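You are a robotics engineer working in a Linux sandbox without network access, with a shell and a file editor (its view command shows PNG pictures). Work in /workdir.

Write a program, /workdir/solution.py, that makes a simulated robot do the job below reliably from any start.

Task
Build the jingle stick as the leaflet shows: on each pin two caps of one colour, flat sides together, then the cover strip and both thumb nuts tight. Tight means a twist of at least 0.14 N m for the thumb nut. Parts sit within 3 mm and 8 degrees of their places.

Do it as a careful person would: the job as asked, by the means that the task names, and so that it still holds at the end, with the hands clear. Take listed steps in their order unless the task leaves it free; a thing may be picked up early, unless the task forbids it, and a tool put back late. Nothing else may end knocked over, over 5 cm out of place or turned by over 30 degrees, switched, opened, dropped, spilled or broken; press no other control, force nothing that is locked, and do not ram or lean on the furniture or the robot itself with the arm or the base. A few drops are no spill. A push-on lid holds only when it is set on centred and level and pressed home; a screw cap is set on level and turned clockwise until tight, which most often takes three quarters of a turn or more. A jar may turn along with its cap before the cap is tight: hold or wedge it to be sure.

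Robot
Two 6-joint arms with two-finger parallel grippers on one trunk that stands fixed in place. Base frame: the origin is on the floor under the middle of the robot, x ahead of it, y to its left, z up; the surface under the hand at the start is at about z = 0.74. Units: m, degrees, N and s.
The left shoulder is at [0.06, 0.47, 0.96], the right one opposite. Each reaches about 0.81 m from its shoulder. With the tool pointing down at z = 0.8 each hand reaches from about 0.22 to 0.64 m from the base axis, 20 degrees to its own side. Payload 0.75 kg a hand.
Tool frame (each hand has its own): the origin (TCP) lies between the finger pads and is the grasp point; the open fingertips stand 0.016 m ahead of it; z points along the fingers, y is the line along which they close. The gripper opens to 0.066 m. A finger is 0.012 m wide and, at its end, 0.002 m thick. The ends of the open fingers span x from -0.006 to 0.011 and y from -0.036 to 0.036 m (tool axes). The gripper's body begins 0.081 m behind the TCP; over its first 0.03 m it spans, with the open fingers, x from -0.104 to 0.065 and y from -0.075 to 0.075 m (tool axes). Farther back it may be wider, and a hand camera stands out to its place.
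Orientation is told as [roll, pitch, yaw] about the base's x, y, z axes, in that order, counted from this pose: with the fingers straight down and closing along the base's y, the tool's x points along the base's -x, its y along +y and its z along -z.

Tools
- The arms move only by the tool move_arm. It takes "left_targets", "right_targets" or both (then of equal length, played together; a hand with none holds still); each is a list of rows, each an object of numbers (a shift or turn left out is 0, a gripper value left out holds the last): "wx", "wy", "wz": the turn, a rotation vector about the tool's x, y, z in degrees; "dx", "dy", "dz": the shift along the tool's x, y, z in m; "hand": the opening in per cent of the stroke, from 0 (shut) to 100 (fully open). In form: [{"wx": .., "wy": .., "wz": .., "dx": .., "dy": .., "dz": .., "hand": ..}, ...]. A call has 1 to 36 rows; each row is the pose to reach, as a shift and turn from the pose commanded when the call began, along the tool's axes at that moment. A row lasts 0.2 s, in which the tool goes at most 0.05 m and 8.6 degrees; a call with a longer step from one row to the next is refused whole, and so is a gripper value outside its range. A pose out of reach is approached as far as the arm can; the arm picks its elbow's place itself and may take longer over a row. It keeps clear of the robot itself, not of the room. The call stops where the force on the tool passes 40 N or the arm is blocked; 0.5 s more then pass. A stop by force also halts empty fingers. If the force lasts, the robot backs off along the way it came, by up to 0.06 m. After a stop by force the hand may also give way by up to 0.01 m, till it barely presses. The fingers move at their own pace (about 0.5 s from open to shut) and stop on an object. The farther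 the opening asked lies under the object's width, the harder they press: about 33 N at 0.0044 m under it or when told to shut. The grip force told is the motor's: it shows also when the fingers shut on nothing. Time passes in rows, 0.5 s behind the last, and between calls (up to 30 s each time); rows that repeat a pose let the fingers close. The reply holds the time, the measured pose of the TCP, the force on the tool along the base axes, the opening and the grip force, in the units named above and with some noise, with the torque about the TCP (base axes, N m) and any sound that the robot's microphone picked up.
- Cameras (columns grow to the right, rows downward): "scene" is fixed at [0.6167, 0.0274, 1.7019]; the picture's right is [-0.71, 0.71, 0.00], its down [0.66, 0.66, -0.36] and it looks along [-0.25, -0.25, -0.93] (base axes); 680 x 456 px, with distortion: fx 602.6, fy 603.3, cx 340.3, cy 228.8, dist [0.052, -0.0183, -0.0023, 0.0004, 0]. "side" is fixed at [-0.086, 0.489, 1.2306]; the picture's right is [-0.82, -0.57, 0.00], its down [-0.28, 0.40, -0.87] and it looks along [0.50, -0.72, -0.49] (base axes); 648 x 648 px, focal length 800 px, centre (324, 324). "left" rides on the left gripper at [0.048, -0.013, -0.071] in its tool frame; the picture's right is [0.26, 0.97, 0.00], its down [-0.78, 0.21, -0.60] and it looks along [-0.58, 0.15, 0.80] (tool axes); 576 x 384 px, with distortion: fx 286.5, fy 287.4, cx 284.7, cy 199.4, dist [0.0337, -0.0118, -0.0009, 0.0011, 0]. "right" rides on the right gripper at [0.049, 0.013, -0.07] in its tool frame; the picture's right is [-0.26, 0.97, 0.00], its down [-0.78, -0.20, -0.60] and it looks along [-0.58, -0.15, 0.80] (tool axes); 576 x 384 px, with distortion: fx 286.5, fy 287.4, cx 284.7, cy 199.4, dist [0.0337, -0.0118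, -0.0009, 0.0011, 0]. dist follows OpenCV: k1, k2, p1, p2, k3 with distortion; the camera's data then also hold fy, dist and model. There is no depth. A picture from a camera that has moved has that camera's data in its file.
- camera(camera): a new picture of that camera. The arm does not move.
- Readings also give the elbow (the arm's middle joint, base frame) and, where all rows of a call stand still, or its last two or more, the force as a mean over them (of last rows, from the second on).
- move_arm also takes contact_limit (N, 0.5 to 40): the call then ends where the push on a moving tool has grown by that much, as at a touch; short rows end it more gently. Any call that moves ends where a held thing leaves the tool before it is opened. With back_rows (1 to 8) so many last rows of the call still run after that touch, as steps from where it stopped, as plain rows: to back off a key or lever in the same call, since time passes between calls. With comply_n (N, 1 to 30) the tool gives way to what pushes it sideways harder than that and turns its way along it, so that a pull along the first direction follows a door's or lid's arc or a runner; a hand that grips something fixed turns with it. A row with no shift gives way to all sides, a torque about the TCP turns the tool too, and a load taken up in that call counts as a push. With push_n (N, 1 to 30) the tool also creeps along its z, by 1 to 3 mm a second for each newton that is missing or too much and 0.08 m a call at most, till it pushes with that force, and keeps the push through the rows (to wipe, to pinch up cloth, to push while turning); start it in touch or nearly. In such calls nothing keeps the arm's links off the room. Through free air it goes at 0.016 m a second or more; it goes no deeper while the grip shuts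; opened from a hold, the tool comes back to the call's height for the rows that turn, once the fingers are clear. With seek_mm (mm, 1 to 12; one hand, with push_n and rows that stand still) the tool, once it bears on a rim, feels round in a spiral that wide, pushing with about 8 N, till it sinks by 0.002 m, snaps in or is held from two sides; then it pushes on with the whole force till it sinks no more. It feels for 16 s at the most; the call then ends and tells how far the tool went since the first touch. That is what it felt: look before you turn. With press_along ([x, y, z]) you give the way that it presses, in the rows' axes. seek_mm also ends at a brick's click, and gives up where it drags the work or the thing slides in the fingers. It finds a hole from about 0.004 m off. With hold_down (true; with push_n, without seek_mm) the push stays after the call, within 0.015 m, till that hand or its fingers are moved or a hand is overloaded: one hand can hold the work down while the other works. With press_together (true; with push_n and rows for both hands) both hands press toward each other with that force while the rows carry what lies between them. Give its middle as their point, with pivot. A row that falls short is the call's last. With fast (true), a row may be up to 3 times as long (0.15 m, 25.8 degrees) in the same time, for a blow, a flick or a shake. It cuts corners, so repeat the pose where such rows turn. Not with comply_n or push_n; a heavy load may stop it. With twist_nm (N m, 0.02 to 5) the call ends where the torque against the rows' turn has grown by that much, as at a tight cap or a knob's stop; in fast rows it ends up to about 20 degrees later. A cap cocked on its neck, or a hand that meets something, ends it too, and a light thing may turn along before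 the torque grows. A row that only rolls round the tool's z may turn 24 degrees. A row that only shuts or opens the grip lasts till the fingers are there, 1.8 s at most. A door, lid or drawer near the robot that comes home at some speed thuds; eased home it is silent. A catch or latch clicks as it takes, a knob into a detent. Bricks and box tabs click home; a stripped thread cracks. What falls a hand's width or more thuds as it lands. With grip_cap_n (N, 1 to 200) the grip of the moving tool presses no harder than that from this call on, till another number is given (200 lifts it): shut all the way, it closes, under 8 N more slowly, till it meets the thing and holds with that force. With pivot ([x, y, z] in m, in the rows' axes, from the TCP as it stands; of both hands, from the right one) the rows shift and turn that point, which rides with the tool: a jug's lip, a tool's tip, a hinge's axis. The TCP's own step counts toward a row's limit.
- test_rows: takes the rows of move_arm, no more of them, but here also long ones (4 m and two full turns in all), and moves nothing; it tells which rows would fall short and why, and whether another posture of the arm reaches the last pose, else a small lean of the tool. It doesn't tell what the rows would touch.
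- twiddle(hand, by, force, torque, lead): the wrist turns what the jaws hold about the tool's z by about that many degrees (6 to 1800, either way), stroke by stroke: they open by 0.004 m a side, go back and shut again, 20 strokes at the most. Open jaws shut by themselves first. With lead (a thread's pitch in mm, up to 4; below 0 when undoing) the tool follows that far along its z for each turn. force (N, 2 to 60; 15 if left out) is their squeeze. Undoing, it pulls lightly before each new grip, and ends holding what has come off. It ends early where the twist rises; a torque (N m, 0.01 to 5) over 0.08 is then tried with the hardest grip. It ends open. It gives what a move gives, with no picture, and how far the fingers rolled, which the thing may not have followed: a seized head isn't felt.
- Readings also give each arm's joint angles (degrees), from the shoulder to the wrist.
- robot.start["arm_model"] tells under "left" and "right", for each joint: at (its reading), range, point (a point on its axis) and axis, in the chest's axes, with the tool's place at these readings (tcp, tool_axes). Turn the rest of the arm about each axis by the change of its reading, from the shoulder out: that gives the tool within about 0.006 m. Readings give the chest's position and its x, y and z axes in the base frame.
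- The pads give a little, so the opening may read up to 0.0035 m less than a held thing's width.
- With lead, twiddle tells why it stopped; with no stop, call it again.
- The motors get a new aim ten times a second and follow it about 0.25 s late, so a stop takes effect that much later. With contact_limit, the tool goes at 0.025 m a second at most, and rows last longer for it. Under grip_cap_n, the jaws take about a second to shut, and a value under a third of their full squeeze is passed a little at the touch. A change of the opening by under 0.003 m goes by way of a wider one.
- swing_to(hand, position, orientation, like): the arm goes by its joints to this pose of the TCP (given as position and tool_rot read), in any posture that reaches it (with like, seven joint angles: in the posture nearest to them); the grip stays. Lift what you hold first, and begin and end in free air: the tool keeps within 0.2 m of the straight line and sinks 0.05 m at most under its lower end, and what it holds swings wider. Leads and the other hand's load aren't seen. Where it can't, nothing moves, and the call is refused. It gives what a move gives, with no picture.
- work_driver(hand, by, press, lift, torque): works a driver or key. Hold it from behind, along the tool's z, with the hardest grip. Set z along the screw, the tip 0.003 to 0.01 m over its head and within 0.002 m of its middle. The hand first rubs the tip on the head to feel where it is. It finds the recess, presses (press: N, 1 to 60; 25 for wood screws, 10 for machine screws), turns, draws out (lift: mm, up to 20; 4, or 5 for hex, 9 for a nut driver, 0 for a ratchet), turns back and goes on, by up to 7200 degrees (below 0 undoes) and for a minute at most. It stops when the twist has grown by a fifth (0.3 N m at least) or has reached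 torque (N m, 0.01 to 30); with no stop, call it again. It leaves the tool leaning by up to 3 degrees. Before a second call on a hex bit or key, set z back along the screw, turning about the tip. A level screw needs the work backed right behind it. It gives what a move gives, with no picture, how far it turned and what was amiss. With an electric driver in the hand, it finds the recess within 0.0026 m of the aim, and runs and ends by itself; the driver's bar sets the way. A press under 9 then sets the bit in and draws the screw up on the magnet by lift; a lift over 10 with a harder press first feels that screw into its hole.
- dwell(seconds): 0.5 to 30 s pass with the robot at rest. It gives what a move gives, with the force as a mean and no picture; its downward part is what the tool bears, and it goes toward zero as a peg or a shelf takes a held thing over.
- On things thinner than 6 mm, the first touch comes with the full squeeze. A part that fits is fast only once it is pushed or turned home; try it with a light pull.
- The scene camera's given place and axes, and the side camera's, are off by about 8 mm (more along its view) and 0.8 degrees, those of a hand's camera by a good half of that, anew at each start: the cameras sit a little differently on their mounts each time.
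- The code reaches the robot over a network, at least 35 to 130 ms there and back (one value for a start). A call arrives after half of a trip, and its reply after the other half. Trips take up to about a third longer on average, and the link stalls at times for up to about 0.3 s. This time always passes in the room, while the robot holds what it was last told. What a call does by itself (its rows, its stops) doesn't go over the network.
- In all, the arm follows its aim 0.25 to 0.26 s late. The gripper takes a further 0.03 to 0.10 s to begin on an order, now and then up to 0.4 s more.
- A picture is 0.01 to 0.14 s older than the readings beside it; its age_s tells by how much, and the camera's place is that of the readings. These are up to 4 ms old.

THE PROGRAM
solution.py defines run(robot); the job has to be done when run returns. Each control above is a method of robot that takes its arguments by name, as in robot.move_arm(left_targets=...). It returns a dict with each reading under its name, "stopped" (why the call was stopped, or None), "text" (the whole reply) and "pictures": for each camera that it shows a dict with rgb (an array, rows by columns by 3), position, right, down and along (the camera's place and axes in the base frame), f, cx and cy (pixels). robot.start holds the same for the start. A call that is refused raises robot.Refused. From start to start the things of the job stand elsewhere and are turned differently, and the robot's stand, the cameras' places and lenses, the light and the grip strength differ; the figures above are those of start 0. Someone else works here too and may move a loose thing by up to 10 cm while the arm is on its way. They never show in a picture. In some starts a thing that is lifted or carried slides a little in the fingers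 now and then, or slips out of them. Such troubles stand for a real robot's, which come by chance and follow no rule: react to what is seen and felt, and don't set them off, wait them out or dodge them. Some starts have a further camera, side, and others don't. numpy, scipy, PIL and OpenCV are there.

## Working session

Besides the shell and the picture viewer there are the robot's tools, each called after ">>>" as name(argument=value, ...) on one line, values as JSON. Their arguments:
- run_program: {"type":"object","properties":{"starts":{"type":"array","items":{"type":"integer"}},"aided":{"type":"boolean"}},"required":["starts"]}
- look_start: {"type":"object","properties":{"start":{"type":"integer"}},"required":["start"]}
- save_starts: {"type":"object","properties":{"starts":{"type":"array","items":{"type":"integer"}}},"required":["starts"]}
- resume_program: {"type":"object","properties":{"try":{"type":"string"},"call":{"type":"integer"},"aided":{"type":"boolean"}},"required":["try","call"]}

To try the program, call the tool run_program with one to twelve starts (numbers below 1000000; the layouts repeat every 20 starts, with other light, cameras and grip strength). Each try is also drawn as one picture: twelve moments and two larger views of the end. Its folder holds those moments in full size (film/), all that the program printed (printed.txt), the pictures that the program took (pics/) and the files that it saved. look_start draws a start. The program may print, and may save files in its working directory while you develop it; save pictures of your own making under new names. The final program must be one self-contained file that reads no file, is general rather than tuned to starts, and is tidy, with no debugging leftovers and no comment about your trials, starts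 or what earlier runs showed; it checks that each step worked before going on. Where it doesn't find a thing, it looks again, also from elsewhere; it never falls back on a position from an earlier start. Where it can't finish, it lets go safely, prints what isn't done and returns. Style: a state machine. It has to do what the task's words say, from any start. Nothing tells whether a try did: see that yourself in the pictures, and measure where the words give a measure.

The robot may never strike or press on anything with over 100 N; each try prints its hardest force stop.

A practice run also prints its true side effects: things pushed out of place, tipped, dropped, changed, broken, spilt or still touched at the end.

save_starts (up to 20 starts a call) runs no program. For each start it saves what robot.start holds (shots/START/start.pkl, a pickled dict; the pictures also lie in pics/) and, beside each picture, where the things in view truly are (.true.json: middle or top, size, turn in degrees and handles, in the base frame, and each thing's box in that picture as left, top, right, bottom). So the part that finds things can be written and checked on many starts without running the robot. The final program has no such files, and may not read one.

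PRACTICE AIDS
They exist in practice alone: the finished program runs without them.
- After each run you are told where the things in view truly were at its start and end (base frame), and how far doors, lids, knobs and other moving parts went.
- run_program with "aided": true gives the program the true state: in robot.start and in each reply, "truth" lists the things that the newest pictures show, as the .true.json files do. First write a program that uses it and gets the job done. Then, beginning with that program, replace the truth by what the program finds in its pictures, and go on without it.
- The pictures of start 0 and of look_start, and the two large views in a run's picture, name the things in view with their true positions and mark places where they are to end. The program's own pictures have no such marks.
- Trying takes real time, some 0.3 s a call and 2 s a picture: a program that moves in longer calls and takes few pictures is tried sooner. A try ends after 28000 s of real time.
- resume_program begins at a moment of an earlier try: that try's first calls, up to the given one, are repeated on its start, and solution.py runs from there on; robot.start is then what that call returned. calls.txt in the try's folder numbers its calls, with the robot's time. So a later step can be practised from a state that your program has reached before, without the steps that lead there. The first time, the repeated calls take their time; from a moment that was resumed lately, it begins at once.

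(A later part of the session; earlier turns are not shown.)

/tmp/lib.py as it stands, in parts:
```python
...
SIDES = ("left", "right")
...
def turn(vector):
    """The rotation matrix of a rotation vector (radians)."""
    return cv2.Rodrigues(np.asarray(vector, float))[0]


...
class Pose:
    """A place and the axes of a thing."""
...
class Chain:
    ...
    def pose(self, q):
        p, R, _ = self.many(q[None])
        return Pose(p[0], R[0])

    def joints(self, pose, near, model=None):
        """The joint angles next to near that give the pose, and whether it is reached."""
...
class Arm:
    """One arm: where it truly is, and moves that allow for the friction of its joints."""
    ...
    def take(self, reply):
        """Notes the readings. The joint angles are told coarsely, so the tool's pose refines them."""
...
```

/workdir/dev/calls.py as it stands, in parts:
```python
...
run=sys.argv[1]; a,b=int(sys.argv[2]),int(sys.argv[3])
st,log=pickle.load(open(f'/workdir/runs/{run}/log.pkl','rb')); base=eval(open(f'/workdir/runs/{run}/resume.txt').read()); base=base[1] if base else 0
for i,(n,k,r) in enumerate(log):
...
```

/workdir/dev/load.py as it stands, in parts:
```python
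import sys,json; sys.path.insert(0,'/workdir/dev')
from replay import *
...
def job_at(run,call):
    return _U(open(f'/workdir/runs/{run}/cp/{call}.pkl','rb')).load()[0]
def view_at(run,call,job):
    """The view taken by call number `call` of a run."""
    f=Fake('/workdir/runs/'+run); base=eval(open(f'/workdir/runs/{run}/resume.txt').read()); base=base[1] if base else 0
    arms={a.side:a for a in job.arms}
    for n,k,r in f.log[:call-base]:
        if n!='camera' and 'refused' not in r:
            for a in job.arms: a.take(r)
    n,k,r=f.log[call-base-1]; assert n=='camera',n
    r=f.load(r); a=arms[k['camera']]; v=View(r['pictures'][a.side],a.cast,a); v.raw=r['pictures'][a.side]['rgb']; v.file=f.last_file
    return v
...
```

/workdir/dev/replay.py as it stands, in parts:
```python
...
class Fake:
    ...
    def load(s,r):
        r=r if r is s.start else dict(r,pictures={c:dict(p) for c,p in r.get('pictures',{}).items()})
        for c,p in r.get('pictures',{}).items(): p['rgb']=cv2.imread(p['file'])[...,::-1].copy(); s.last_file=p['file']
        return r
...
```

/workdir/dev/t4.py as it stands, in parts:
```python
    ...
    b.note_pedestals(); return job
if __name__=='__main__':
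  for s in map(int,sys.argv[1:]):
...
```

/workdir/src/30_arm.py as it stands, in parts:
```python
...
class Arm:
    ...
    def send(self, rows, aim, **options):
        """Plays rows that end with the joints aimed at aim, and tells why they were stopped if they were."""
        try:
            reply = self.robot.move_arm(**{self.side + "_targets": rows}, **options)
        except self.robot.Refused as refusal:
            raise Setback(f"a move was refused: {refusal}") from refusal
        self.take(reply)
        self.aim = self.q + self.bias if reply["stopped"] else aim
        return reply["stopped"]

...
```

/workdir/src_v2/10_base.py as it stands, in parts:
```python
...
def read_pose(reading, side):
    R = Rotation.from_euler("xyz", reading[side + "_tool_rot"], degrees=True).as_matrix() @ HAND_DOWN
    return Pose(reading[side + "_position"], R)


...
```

```bash
cd /workdir; cat > dev/tr.sh <<'EOF'
#!/bin/sh
# tr.sh RUN from to [regex]
awk -v a=$2 -v b=$3 '$1>=a && $1<=b' /workdir/runs/$1/trace.txt | grep -E "${4:-.}" | sed 's/\.0000//g' | cut -c1-${W:-200}
EOF
chmod +x dev/tr.sh; for r in 1 13 3; do echo; echo $r; dev/tr.sh 022_start$r 0 480 "thread|seated|SETBACK|down miss" | head -60 | cut -c1-90; done
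```

```text
1
97 thread True [-1.14 -0.62 -4.94] [1.30 -3 -0.40]
99 down miss [-0.16 0.14 -1.75] [1.50 -2.80 -1.40]
104 seated [-0.25 -1.22 0.59] 0
121 thread True [1.64 -0.60 -4.85] [-0.80 -0.70 -0.10]
123 down miss [0.26 0.35 -0.38] [0.30 1.10 -0.20]
128 seated [-0.03 0.19 -0.38] 0
151 thread True [-1.72 -0.48 -6.74] [-2.70 7.50 -0.40]
153 down miss [1.19 -0.78 0.22] [2.10 -6.90 -1.50]
158 seated [1.30 0.29 0.31] 0
174 thread True [1.30 -0.39 -5.63] [-2.50 -3.50 0.10]
176 down miss [0.32 -0.09 0.05] [-1 -0.20 -0.30]
181 seated [-0.50 0.87 0.38] 0
197 thread True [1.88 -1.07 -5.39] [-0.80 -1.60 -0.30]
199 down miss [0.84 0.37 0.50] [-0.50 -1.60 -0.60]
204 seated [-0.79 0.75 1.93] 0
220 thread True [1.99 -1.03 -5.97] [-1.30 -0.70 -0.10]
222 down miss [-0.65 -1.89 -1.11] [-2.60 -3.50 -0.10]
227 seated [1.21 0.31 0.84] 0
245 thread True [-0.81 0.28 -4.75] [-1.40 2.40 -0.20]
247 down miss [0.62 1.33 0.35] [0 3.70 0.50]
250 seated [-1.11 0.44 -0.64] 0
267 thread True [0.42 -1.44 -4.94] [0.20 1 -0.50]
269 down miss [-1.09 -0.59 0.23] [0.10 -0.30 -1.40]
274 seated [-0.17 -0.69 0.15] 0
295 thread False [-1.80 0.76 0.23] [-2.90 -4.90 15.9]
304 thread True [1.60 -0.67 -5.24] [-1 -0.60 -1.30]
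315 thread False [-0.89 1.57 0.77] [-1.90 -4.90 16.7]
333 thread True [0.14 -0.67 -4.59] [-1.40 -2 -1.90]
342 thread True [1.97 -0.75 -4.58] [0 -0.90 -0.50]
353 thread False [-2.17 1.47 -0.09] [-2.70 -2.30 14.9]
364 thread True [1.92 -1.46 -5.80] [-0.80 -1.20 -1.30]
366 down miss [0.04 -0.37 0.31] [-1.20 -2.30 -0.80]
371 SETBACK the strip is not where it was
396 thread True [0.81 -0.95 -2.44] [-0.60 -0.40 -0.40]
398 down miss [-0.45 -0.84 1.01] [-1.60 -3.40 -0.70]
403 seated [-0.69 -0.25 0.95] 9.55
403 SETBACK the thumb nut at the head does not sit right
415 SETBACK the paddle is not where it was
417 SETBACK there is no place to put the nut down
419 SETBACK there is no place to put the nut down
421 SETBACK there is no place to put the nut down
423 SETBACK there is no place to put the nut down
425 SETBACK there is no place to put the nut down
427 SETBACK there is no place to put the nut down
429 SETBACK there is no place to put the nut down
431 SETBACK there is no place to put the nut down
433 SETBACK there is no place to put the nut down
435 SETBACK there is no place to put the nut down
437 SETBACK there is no place to put the nut down
439 SETBACK there is no place to put the nut down
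441 SETBACK there is no place to put the nut down
443 SETBACK there is no place to put the nut down
445 SETBACK there is no place to put the nut down
447 SETBACK there is no place to put the nut down
449 SETBACK there is no place to put the nut down
451 SETBACK there is no place to put the nut down
453 SETBACK there is no place to put the nut down
455 SETBACK there is no place to put the nut down
457 SETBACK there is no place to put the nut down
459 SETBACK there is no place to put the nut down

13
72 thread True [0.39 1.89 -5.60] [-0.30 0.60 0.20]
74 down miss [2.41 -0.97 1.83] [-2.60 2.70 0.70]
79 seated [0.92 0.17 1.36] 0
101 thread True [1.29 1.04 -6.29] [3 3.90 -0.60]
103 down miss [2.19 0.55 2.18] [-4.20 -5.80 0]
106 seated [-1.05 0.96 0.55] 0
124 thread True [-1.53 -0.90 -7.12] [-3.60 5 -0.10]
126 down miss [0.14 -0.31 0.47] [2.10 -1.40 -0.30]
131 seated [0.67 0.61 0.50] 0
153 thread False [-5.71 3.10 0.70] [-5.80 -8.70 5]
163 thread True [0.17 -0.15 -6.45] [0.90 1.60 -0.10]
165 down miss [0.23 0.74 0.23] [-1.60 -3.70 -0.70]
170 seated [-0.00 -0.03 1.37] 0
185 thread True [-1.76 2.06 -6.21] [-1.80 -3.30 -0.90]
187 down miss [2.96 3.25 2.88] [2 2.60 -0.40]
192 seated [-1.16 0.59 1.78] 9.68
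192 SETBACK the lower red cap does not sit right
206 thread True [0.17 0.48 -4.84] [-0.50 -1.30 1.10]
208 down miss [0.59 0.41 -0.60] [-2.80 -3.60 0.30]
213 seated [1.74 0.68 0.66] 0
230 thread True [2.05 -0.57 -6.53] [-3 -4.20 0.30]
232 down miss [1.32 0.98 0.26] [-0.20 -0.40 -0.30]
237 seated [-0.85 0.90 0.41] 0
262 thread True [-2.00 -3.15 -9.87] [3.30 -4.80 -2.20]
264 down miss [-1.05 0.74 -0.53] [0.60 -0.90 0.80]
269 seated [0.98 0.59 0.48] 0
287 thread True [0.37 -0.60 -5.18] [3.20 -4.80 -0.10]
289 down miss [0.29 -0.20 0.04] [2.50 -3.90 -1]
294 seated [0.61 0.58 -0.15] 0
318 thread False [4.69 3.37 2.73] [-1.70 2.10 9.50]
328 thread True [-3.80 -2.78 -8.19] [1.70 -2.10 0.20]
330 down miss [-1.00 0.92 2.64] [-7.60 9.50 0.20]
335 seated [2.21 0.28 -1.99] 0
351 SETBACK the paddle is not where it was
394 thread False [0.66 0.79 -1.24] [-0.20 -1.10 2.50]
396 down miss [0.30 -0.12 1.25] [-1.80 1.90 3.30]
401 seated [-0.32 0.45 1.33] 16.0
401 SETBACK the thumb nut at the head does not sit right
414 SETBACK the paddle is not where it was
422 SETBACK stopped in row 13 (left hand): the force on the tool passed its limit at 47 N 
428 SETBACK stopped in row 12 (left hand): the force on the tool passed its limit at 45 N 
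433 SETBACK stopped in row 4 (left hand): the force on the tool passed its limit at 40 N (
436 SETBACK stopped in row 6 (left hand): the force on the tool passed its limit at 40 N (
439 SETBACK stopped in row 6 (left hand): the force on the tool passed its limit at 40 N (
444 SETBACK stopped in row 5 (left hand): the force on the tool passed its limit at 40 N (
448 SETBACK the nut is not in the hand as it was
452 SETBACK the nut is not in the hand as it was
456 SETBACK the nut is not in the hand as it was
460 SETBACK the nut is not in the hand as it was
464 SETBACK the nut is not in the hand as it was
468 SETBACK the nut is not in the hand as it was
472 SETBACK the nut is not in the hand as it was
476 SETBACK the nut is not in the hand as it was
480 SETBACK the nut is not in the hand as it was

3
72 thread True [-1.11 -1.20 -5.22] [-3.70 3.70 0.90]
74 down miss [0.43 -1.00 1.72] [-0.50 -0.40 0.30]
79 seated [0.85 0.45 0.17] 0
101 thread True [1.11 0.22 -5.50] [-3.60 -5.40 -0.60]
103 down miss [0.99 -0.12 -0.33] [1.40 4 -0.60]
106 seated [-0.41 1.26 -0.32] 0
122 thread True [-1.58 -0.37 -4.66] [-4.10 4.30 0.40]
124 down miss [1.41 -0.18 0.09] [-0.10 -0.60 0.20]
129 seated [-0.32 0.96 0.19] 0
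155 thread False [-11.3 7.82 2.93] [-8.30 -10.4 0.50]
166 thread True [-2.50 1.41 -6.88] [-4.20 -5 -0.30]
168 down miss [2.24 3.29 -0.20] [1.40 0.10 -0.60]
173 seated [-0.50 0.32 0.95] 0
193 thread True [-0.14 0.34 -4.84] [2 3.10 -0.80]
195 down miss [0.97 1.72 1.25] [1.40 2.40 0.20]
200 seated [-0.90 0.92 -1.01] 0
222 thread True [-3.26 1.99 -4.94] [-3.60 -6.20 -0.40]
224 down miss [1.12 2.39 -0.61] [2.40 3.50 -1.50]
229 seated [-0.10 0.31 0.14] 0
244 thread True [-0.99 -0.68 -6.45] [-6.40 8 1.20]
246 down miss [0.34 -1.04 0.13] [2.10 -4 0.10]
251 seated [0.21 0.08 -0.19] 0
280 thread True [-6.99 -5.23 -6.58] [1.80 -1.30 0.90]
282 down miss [0.17 -0.13 -0.43] [3.20 -6.10 1.30]
287 seated [0.58 1.05 1.33] 0
320 thread False [2.40 2.02 1.91] [-4.40 6.60 6.80]
340 thread False [2.66 2.70 1.78] [-5.80 7.50 4.40]
357 thread False [3.17 2.31 1.06] [-2.10 2.90 4.80]
376 thread True [-0.91 -1.05 -7.67] [-1.10 0.10 -2.10]
378 down miss [1.76 -0.69 3.90] [6.10 -7.80 2.70]
383 SETBACK the paddle is not where it was
403 SETBACK the paddle is not where it was
434 SETBACK the paddle is not where it was
474 thread True [-0.78 0.03 -1.96] [1.60 -1.60 -1.50]
476 down miss [0.04 1.21 0.20] [-2.10 1.30 -0.20]
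```

```bash
cd /workdir; cat > dev/jointlog.py <<'EOF'
"""jointlog.py RUN side a b"""
import sys; sys.path.insert(0,'/workdir/dev')
from load import *
def jointlog(run,side):
    st,log=pickle.load(open(f'/workdir/runs/{run}/log.pkl','rb')); base=eval(open(f'/workdir/runs/{run}/resume.txt').read())
    arm=job_at(base[0],base[1]).arms[SIDES.index(side)] if base else Arm(Fake('/workdir/runs/'+run),side)
    aim=arm.aim.copy(); out=[]; import os
    for i,(n,k,r) in enumerate(log):
        c=i+1+(base[1] if base else 0)
        if n=='move_arm' and 'refused' not in r:
            rows=k.get(side+'_targets'); start=arm.chain.pose(aim); path=[aim]
            for l in rows or []:
                P=start@Pose([l.get(x,0) for x in('dx','dy','dz')],turn(np.radians([l.get(x,0) for x in('wx','wy','wz')])))
                aim=arm.chain.joints(P,aim)[0]; path.append(aim)
            arm.take(r)
            out.append(dict(call=c,t=r['time'],rows=len(rows or []),aim=aim,edge=path[-2] if len(path)>2 else aim,q=arm.q.copy(),F=arm.force,p=np.array(r[side+'_position'])))
            if r['stopped'] and rows: aim=arm.q.copy()
    return out
if __name__=='__main__':
    L=jointlog(sys.argv[1],sys.argv[2]); a,b=map(int,sys.argv[3:5]); f=lambda x:' '.join('%5.2f'%v for v in np.degrees(x)[:5])
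    first=True
    for p,e in zip(L,L[1:]):
        if a<=e['call']<=b and e['rows']:
            if first: print('q',np.degrees(e['q'])); first=False
            print(e['call'],'%2d'%e['rows'],'dq',f(e['q']-p['q']),'| edge-q',f(e['edge']-e['q']),'| rest-q',f(e['aim']-e['q']),'| dp',(e['p']-p['p'])*1e3,e['F'])
EOF
python3 dev/jointlog.py 022_start3 right 140 168;  python3 dev/jointlog.py 022_start3 left 262 283; dev/tr.sh 022_start3 129 156 "grip|in hand"
```

```text
q [55.02 56.32 48.72 -1.42 77.7  15.84]
140 13 dq 10.29 40.07 -77.20  1.15 39.34 | edge-q  0.08  0.61 -0.41  0.17 -0.11 | rest-q -0.08  0.05 -0.87  0.11  0.00 | dp [ 93.  234.7   4.8] [-5.5 -7.5  0.2]
142  4 dq -0.13  0.96 -1.61  1.03 -0.48 | edge-q -0.35  0.75 -0.74  0.14 -0.14 | rest-q -0.19  0.19 -0.40  0.07 -0.04 | dp [ 2.   6.8 -1.6] [-5.4 -7.5  0.2]
143  6 dq -0.01  1.08 -1.01 -0.03  0.17 | edge-q -0.15  0.11  0.56 -0.23 -0.96 | rest-q -0.15 -0.45  0.56 -0.16 -0.85 | dp [ 0.8  0.8 -5.7] [-3.6 -4.2 -0.5]
144  5 dq  0.01  0.00 -0.37 -0.46 -0.46 | edge-q -0.17 -0.27 -0.08  0.10  0.07 | rest-q -0.17 -0.27 -0.08  0.17 -0.04 | dp [3.1 1.9 1.8] [ 0.1 -0.5 -0.9]
145  5 dq -0.02  0.03 -0.55  0.28  1.05 | edge-q -0.14 -0.30  0.09  0.13 -0.24 | rest-q -0.14 -0.30  0.09  0.05 -0.35 | dp [-1.3 -0.5  2.5] [-5.5 -7.  -0.1]
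146  5 dq -0.01  0.47 -1.33  0.11  0.88 | edge-q -0.15  0.13  0.88 -0.05 -0.71 | rest-q -0.15 -0.43  0.88 -0.05 -0.82 | dp [0.8 1.7 2. ] [-3.3 -5.   0.7]
147  6 dq -0.02  0.41 -0.75 -0.09  0.43 | edge-q -0.13  0.26  0.30  0.04 -0.27 | rest-q -0.13 -0.30  0.30  0.10 -0.38 | dp [ 0.9  0.3 -0.3] [-0.1 -1.5  0.1]
148  4 dq -0.01  0.15 -0.03  0.07  0.47 | edge-q -0.14  0.53 -0.42  0.02  0.14 | rest-q -0.14 -0.03 -0.42  0.02  0.04 | dp [-1.2 -1.5 -1.3] [-3.6 -5.3  0.3]
149  6 dq -0.01  0.27 -0.48  0.15  0.81 | edge-q -0.14  0.49  0.03 -0.06 -0.29 | rest-q -0.14 -0.07  0.03 -0.06 -0.40 | dp [-1.1 -0.9 -0.2] [-4.8 -6.6  0.2]
150  5 dq -0.01  0.87 -1.49 -0.00  0.60 | edge-q -0.15 -0.10  1.04 -0.07 -0.66 | rest-q -0.15 -0.67  1.04 -0.00 -0.77 | dp [ 1.4  1.8 -1.2] [-5.1 -7.2  0.7]
151  5 dq  0.04  0.01 -1.29 -0.06  0.62 | edge-q -0.19 -0.50  0.84 -0.06 -0.27 | rest-q -0.19 -0.50  0.84  0.00 -0.37 | dp [1.9 3.  6.4] [-2.7 -3.3  0.8]
152  7 dq -0.01  0.74 -0.97 -0.28  1.58 | edge-q -0.15  0.10  0.52  0.09 -0.53 | rest-q -0.15 -0.46  0.52  0.15 -0.64 | dp [-1.  -3.3 -2.3] [-5.3 -8.   0.4]
153  5 dq -0.04  1.83 -1.32  0.19  0.11 | edge-q -0.12 -0.05  0.87 -0.08 -0.69 | rest-q -0.12 -0.61  0.87 -0.08 -0.69 | dp [ -0.1   0.3 -11.8] [-3.  -4.8  0.5]
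154  5 dq -0.03  0.41 -0.76  0.09 -0.48 | edge-q -0.13  0.09  0.31  0.03 -0.10 | rest-q -0.13 -0.47  0.31  0.03 -0.10 | dp [ 2.2  3.1 -0.5] [6.8 9.9 1.5]
155  5 dq -0.01  0.38 -1.59  0.04  0.59 | edge-q -0.14  0.15  1.14  0.07 -1.17 | rest-q -0.14 -0.41  1.14  0.07 -1.17 | dp [2.2 3.1 4.2] [ -8.3 -10.4   0.5]
157  4 dq -0.01 -0.09 -1.35  0.19  0.67 | edge-q -0.15 -1.52  0.07 -0.08 -0.02 | rest-q -0.15 -0.95  0.39 -0.08 -0.13 | dp [1.6 3.3 7.8] [ 0.7  1.2 -2.3]
158  6 dq -0.23 -6.86 12.70  0.21 -6.14 | edge-q -0.16 -0.44  0.90  0.07 -0.40 | rest-q  0.01 -1.07  0.58  0.01 -0.29 | dp [ -8.  -14.    4.7] [ 8.6 11.3 -2.3]
160  5 dq  0.00 -0.07  1.70  0.06 -1.52 | edge-q  0.26  0.04  0.12 -0.02 -0.12 | rest-q  0.09 -0.55 -0.25 -0.02 -0.01 | dp [-1.7 -2.  -7.9] [-0.2  0.4 -0.8]
161  6 dq  0.00  0.03 -0.32  0.18 -0.82 | edge-q  0.05  0.24  0.28  0.21 -0.50 | rest-q  0.05 -0.35  0.28  0.16 -0.39 | dp [2.  3.9 1.2] [-0.4  0.3  0. ]
162  6 dq -0.00 -0.01 -0.03  0.16 -0.16 | edge-q  0.05  0.65 -0.01  0.08 -0.14 | rest-q  0.05  0.06 -0.01  0.03 -0.14 | dp [0.  0.9 0.3] [0.6 0.9 0.9]
163  6 dq  0.00  0.71 -0.35  0.10  0.34 | edge-q  0.05  0.31  0.31 -0.05 -0.33 | rest-q  0.05 -0.28  0.31 -0.05 -0.44 | dp [-1.2 -1.  -5.3] [-1.2 -0.3  0.4]
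164  5 dq  0.01  0.03 -0.38 -0.20  0.38 | edge-q  0.04 -0.26  0.34  0.04 -0.48 | rest-q  0.04 -0.26  0.34  0.09 -0.58 | dp [0.7 0.  1.6] [-2.6 -3.6 -0.8]
165  5 dq -0.01  1.14 -0.27  0.11 -0.44 | edge-q  0.06  0.40  0.22 -0.03 -0.08 | rest-q  0.06 -0.19  0.22 -0.03 -0.08 | dp [ -0.6  -0.3 -10.1] [-1.3 -1.4 -0.3]
166  5 dq -0.01  0.36 -0.22 -0.00 -0.17 | edge-q  0.06  0.19  0.18  0.08 -0.35 | rest-q  0.06 -0.40  0.18  0.08 -0.35 | dp [ 0.4  0.4 -2.5] [-4.2 -5.  -0.3]
168  4 dq  0.00 -0.03  0.49  0.04 -1.02 | edge-q  0.05 -1.55  1.54  0.04 -0.64 | rest-q  0.05 -0.96  1.17  0.04 -0.55 | dp [ 0.6  1.1 -2.2] [ 1.4  0.1 -0.6]
q [ 39.49  28.36 109.72   0.32  33.91  -8.56]
262  5 dq -0.00 -0.02  0.11 -0.06 -0.59 | edge-q  0.23 -0.05  0.18  0.95 -0.51 | rest-q  0.23 -0.05  0.18  0.93 -0.42 | dp [ 1.1 -0.7  0. ] [ 1.2 -0.8  0. ]
263  1 dq -0.01 -0.00 -0.00  0.58 -0.12 | edge-q  0.24 -0.05  0.19  0.35 -0.30 | rest-q  0.24 -0.05  0.19  0.35 -0.30 | dp [-0.3 -1.1  0.1] [ 1.5 -1.4  0. ]
264  7 dq  0.00 -3.35 -0.21  0.13  3.63 | edge-q  0.22 -1.01 -0.57  0.53  0.27 | rest-q  0.22 -0.54  0.05  0.58  0.18 | dp [-1.   0.2 23.8] [ 3.3 -3.5 -3. ]
266 13 dq 19.14 35.06 -71.03 -2.53 36.74 | edge-q  0.02 -1.01  2.98  0.75 -2.04 | rest-q -0.17 -1.54  2.36  0.82 -1.93 | dp [  -2.1 -249.2   16.9] [-3.3  8.1  0. ]
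268  5 dq -0.55 -0.57  4.17  0.43 -4.46 | edge-q -0.21 -2.58  2.23  0.86 -1.11 | rest-q -0.01 -2.20  1.48  0.78 -1.00 | dp [  2.9   3.5 -15.3] [ 6.  -9.4 -1.6]
269  6 dq -0.02 -0.68  0.32  0.25 -0.18 | edge-q -0.00 -2.18  0.99  0.76 -1.24 | rest-q -0.00 -1.67  0.99  0.68 -1.14 | dp [ 0.  -1.2  5.5] [-1.9  4.1 -1.6]
270  5 dq -0.01 -0.01  0.77  0.12 -1.31 | edge-q -0.01 -1.73  0.54  0.59 -0.37 | rest-q -0.01 -1.73  0.54  0.59 -0.27 | dp [ 0.3 -1.  -3.6] [  6.2 -10.8  -1.9]
271  5 dq -0.03 -0.33  1.18  0.08 -0.33 | edge-q  0.00 -2.20  0.13  0.45  0.02 | rest-q  0.00 -1.69  0.13  0.52 -0.09 | dp [-1.8  2.9 -3. ] [  7.  -11.   -2.8]
272  6 dq -0.06 -0.78  1.08 -0.28 -0.60 | edge-q  0.04 -1.95  0.23  0.73 -0.40 | rest-q  0.04 -1.44  0.23  0.80 -0.29 | dp [0.9 1.5 2.5] [ 3.7 -4.1 -1. ]
273  6 dq  0.00 -0.18  0.70  0.16 -0.57 | edge-q -0.02 -2.08  0.61  1.01 -0.93 | rest-q -0.02 -1.57  0.61  0.94 -0.82 | dp [-0.9  0.4 -1.7] [-0.5  0.2 -2.3]
274  6 dq -0.03 -0.36  0.49  0.30 -1.23 | edge-q  0.01 -2.08  0.82  0.86 -0.76 | rest-q  0.01 -1.57  0.82  0.78 -0.65 | dp [ 1.  -2.8  1.8] [ 4.3 -5.5 -2.1]
275  5 dq -0.06 -0.39  0.75  0.24 -0.83 | edge-q  0.04 -1.92  0.56  0.57 -0.42 | rest-q  0.04 -1.41  0.56  0.57 -0.32 | dp [ 0.1 -0.3  0.4] [  5.4 -10.3  -0.2]
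276  5 dq -0.06 -0.04  0.36  0.17 -0.20 | edge-q  0.04 -2.11  0.95  0.65 -0.74 | rest-q  0.04 -1.60  0.95  0.65 -0.63 | dp [-0.4  0.8 -1.5] [ 1.8 -2.7 -1.2]
277  6 dq  0.03 -0.34  0.96  0.02 -1.08 | edge-q -0.05 -2.04  0.35  0.80 -0.17 | rest-q -0.05 -1.53  0.35  0.80 -0.06 | dp [-0.3 -0.2 -1.2] [ 4.9 -8.  -0.8]
278  6 dq -0.05  1.60 -5.36 -0.00  6.31 | edge-q  0.03 -0.10 -0.53  0.61 -0.33 | rest-q  0.03 -0.61  0.23  0.68 -0.44 | dp [0.  1.1 9.7] [-3.6  5.5  0.5]
279  5 dq -0.01  1.11 -0.25  0.07  0.59 | edge-q -0.02 -0.03  0.81  0.66 -0.96 | rest-q -0.02 -0.65  0.81  0.66 -0.96 | dp [ -2.2   3.2 -10.6] [-5.7  9.8  1.1]
280  5 dq  0.01  0.42 -0.04 -0.02  0.21 | edge-q -0.03 -0.18  0.60  0.74 -0.59 | rest-q -0.03 -0.80  0.59  0.74 -0.59 | dp [-1.   1.5 -4.3] [ 1.8 -1.3  0.9]
282  6 dq  0.01  3.81 -6.19 -0.06  2.46 | edge-q -0.04 -0.36  0.01  0.78 -0.49 | rest-q -0.04 -0.98  0.90  0.78 -0.57 | dp [ 4.5 -7.1 -7.2] [ 3.2 -6.1  1.3]
283  1 dq -0.04  0.02 -0.01  0.04  0.48 | edge-q  0.01 -1.00  0.91  0.74 -1.05 | rest-q  0.01 -1.00  0.91  0.74 -1.05 | dp [-0.6  1.6 -0.3] [-4.   8.   1.1]
130 grip right 45 0 0.0702 None
139 in hand [1.96 -0.26 8.07] slid [-0.41 -0.26 -0.71] [1.44 -1.04 0.00] [50 20] [57 20] 0.0306 27.9
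141 in hand [2.23 -0.19 7.78] slid [0.27 0.07 -0.29] [0.60 -0.45 0.00] [52 20] [57 20] 0.0306 27.6
156 in hand [2.31 -0.16 7.63] slid [0.08 0.03 -0.15] [0.25 0.00 0.00] [48 20] [57 20] 0.0306 28.3
```

```bash
cd /workdir && wc -l src/*.py && ls dev runs
```

```text
   219 src/10_base.py
   194 src/20_view.py
   253 src/30_arm.py
   163 src/35_fit.py
   199 src/40_calib.py
   368 src/50_world.py
   185 src/55_plan.py
   457 src/60_job.py
  2038 total
dev:
an1.py
an10.py
an11.py
an12.py
an13.py
an2.py
an3.py
an4.py
an5.py
an6.py
an7.py
an8.py
an9.py
base0.py
build.sh
calls.py
cam.py
ed.py
feat.py
feats.pkl
fing.py
job_noise.py
job_survey.py
jointlog.py
kin.py
load.py
mont.py
pics.py
plot.py
rec.py
replay.py
t1.py
t2.py
t3.py
t4.py
t5.py
tr.sh
x_creep.py
x_nut.py
x_settle.py
x_strip.py

runs:
002_start1
003_start17
003_start18
003_start4
004_start18
005_start18
006_start0
006_start3
006_start6
007_start3
008_start3
009_start3
010_start3
011_start3
012_start3
013_start3
014_start3
015_start3
016_start1
016_start13
017_start1
018_start1
019_start1
020_start1
020_start13
021_start1
022_start1
022_start13
022_start3
```

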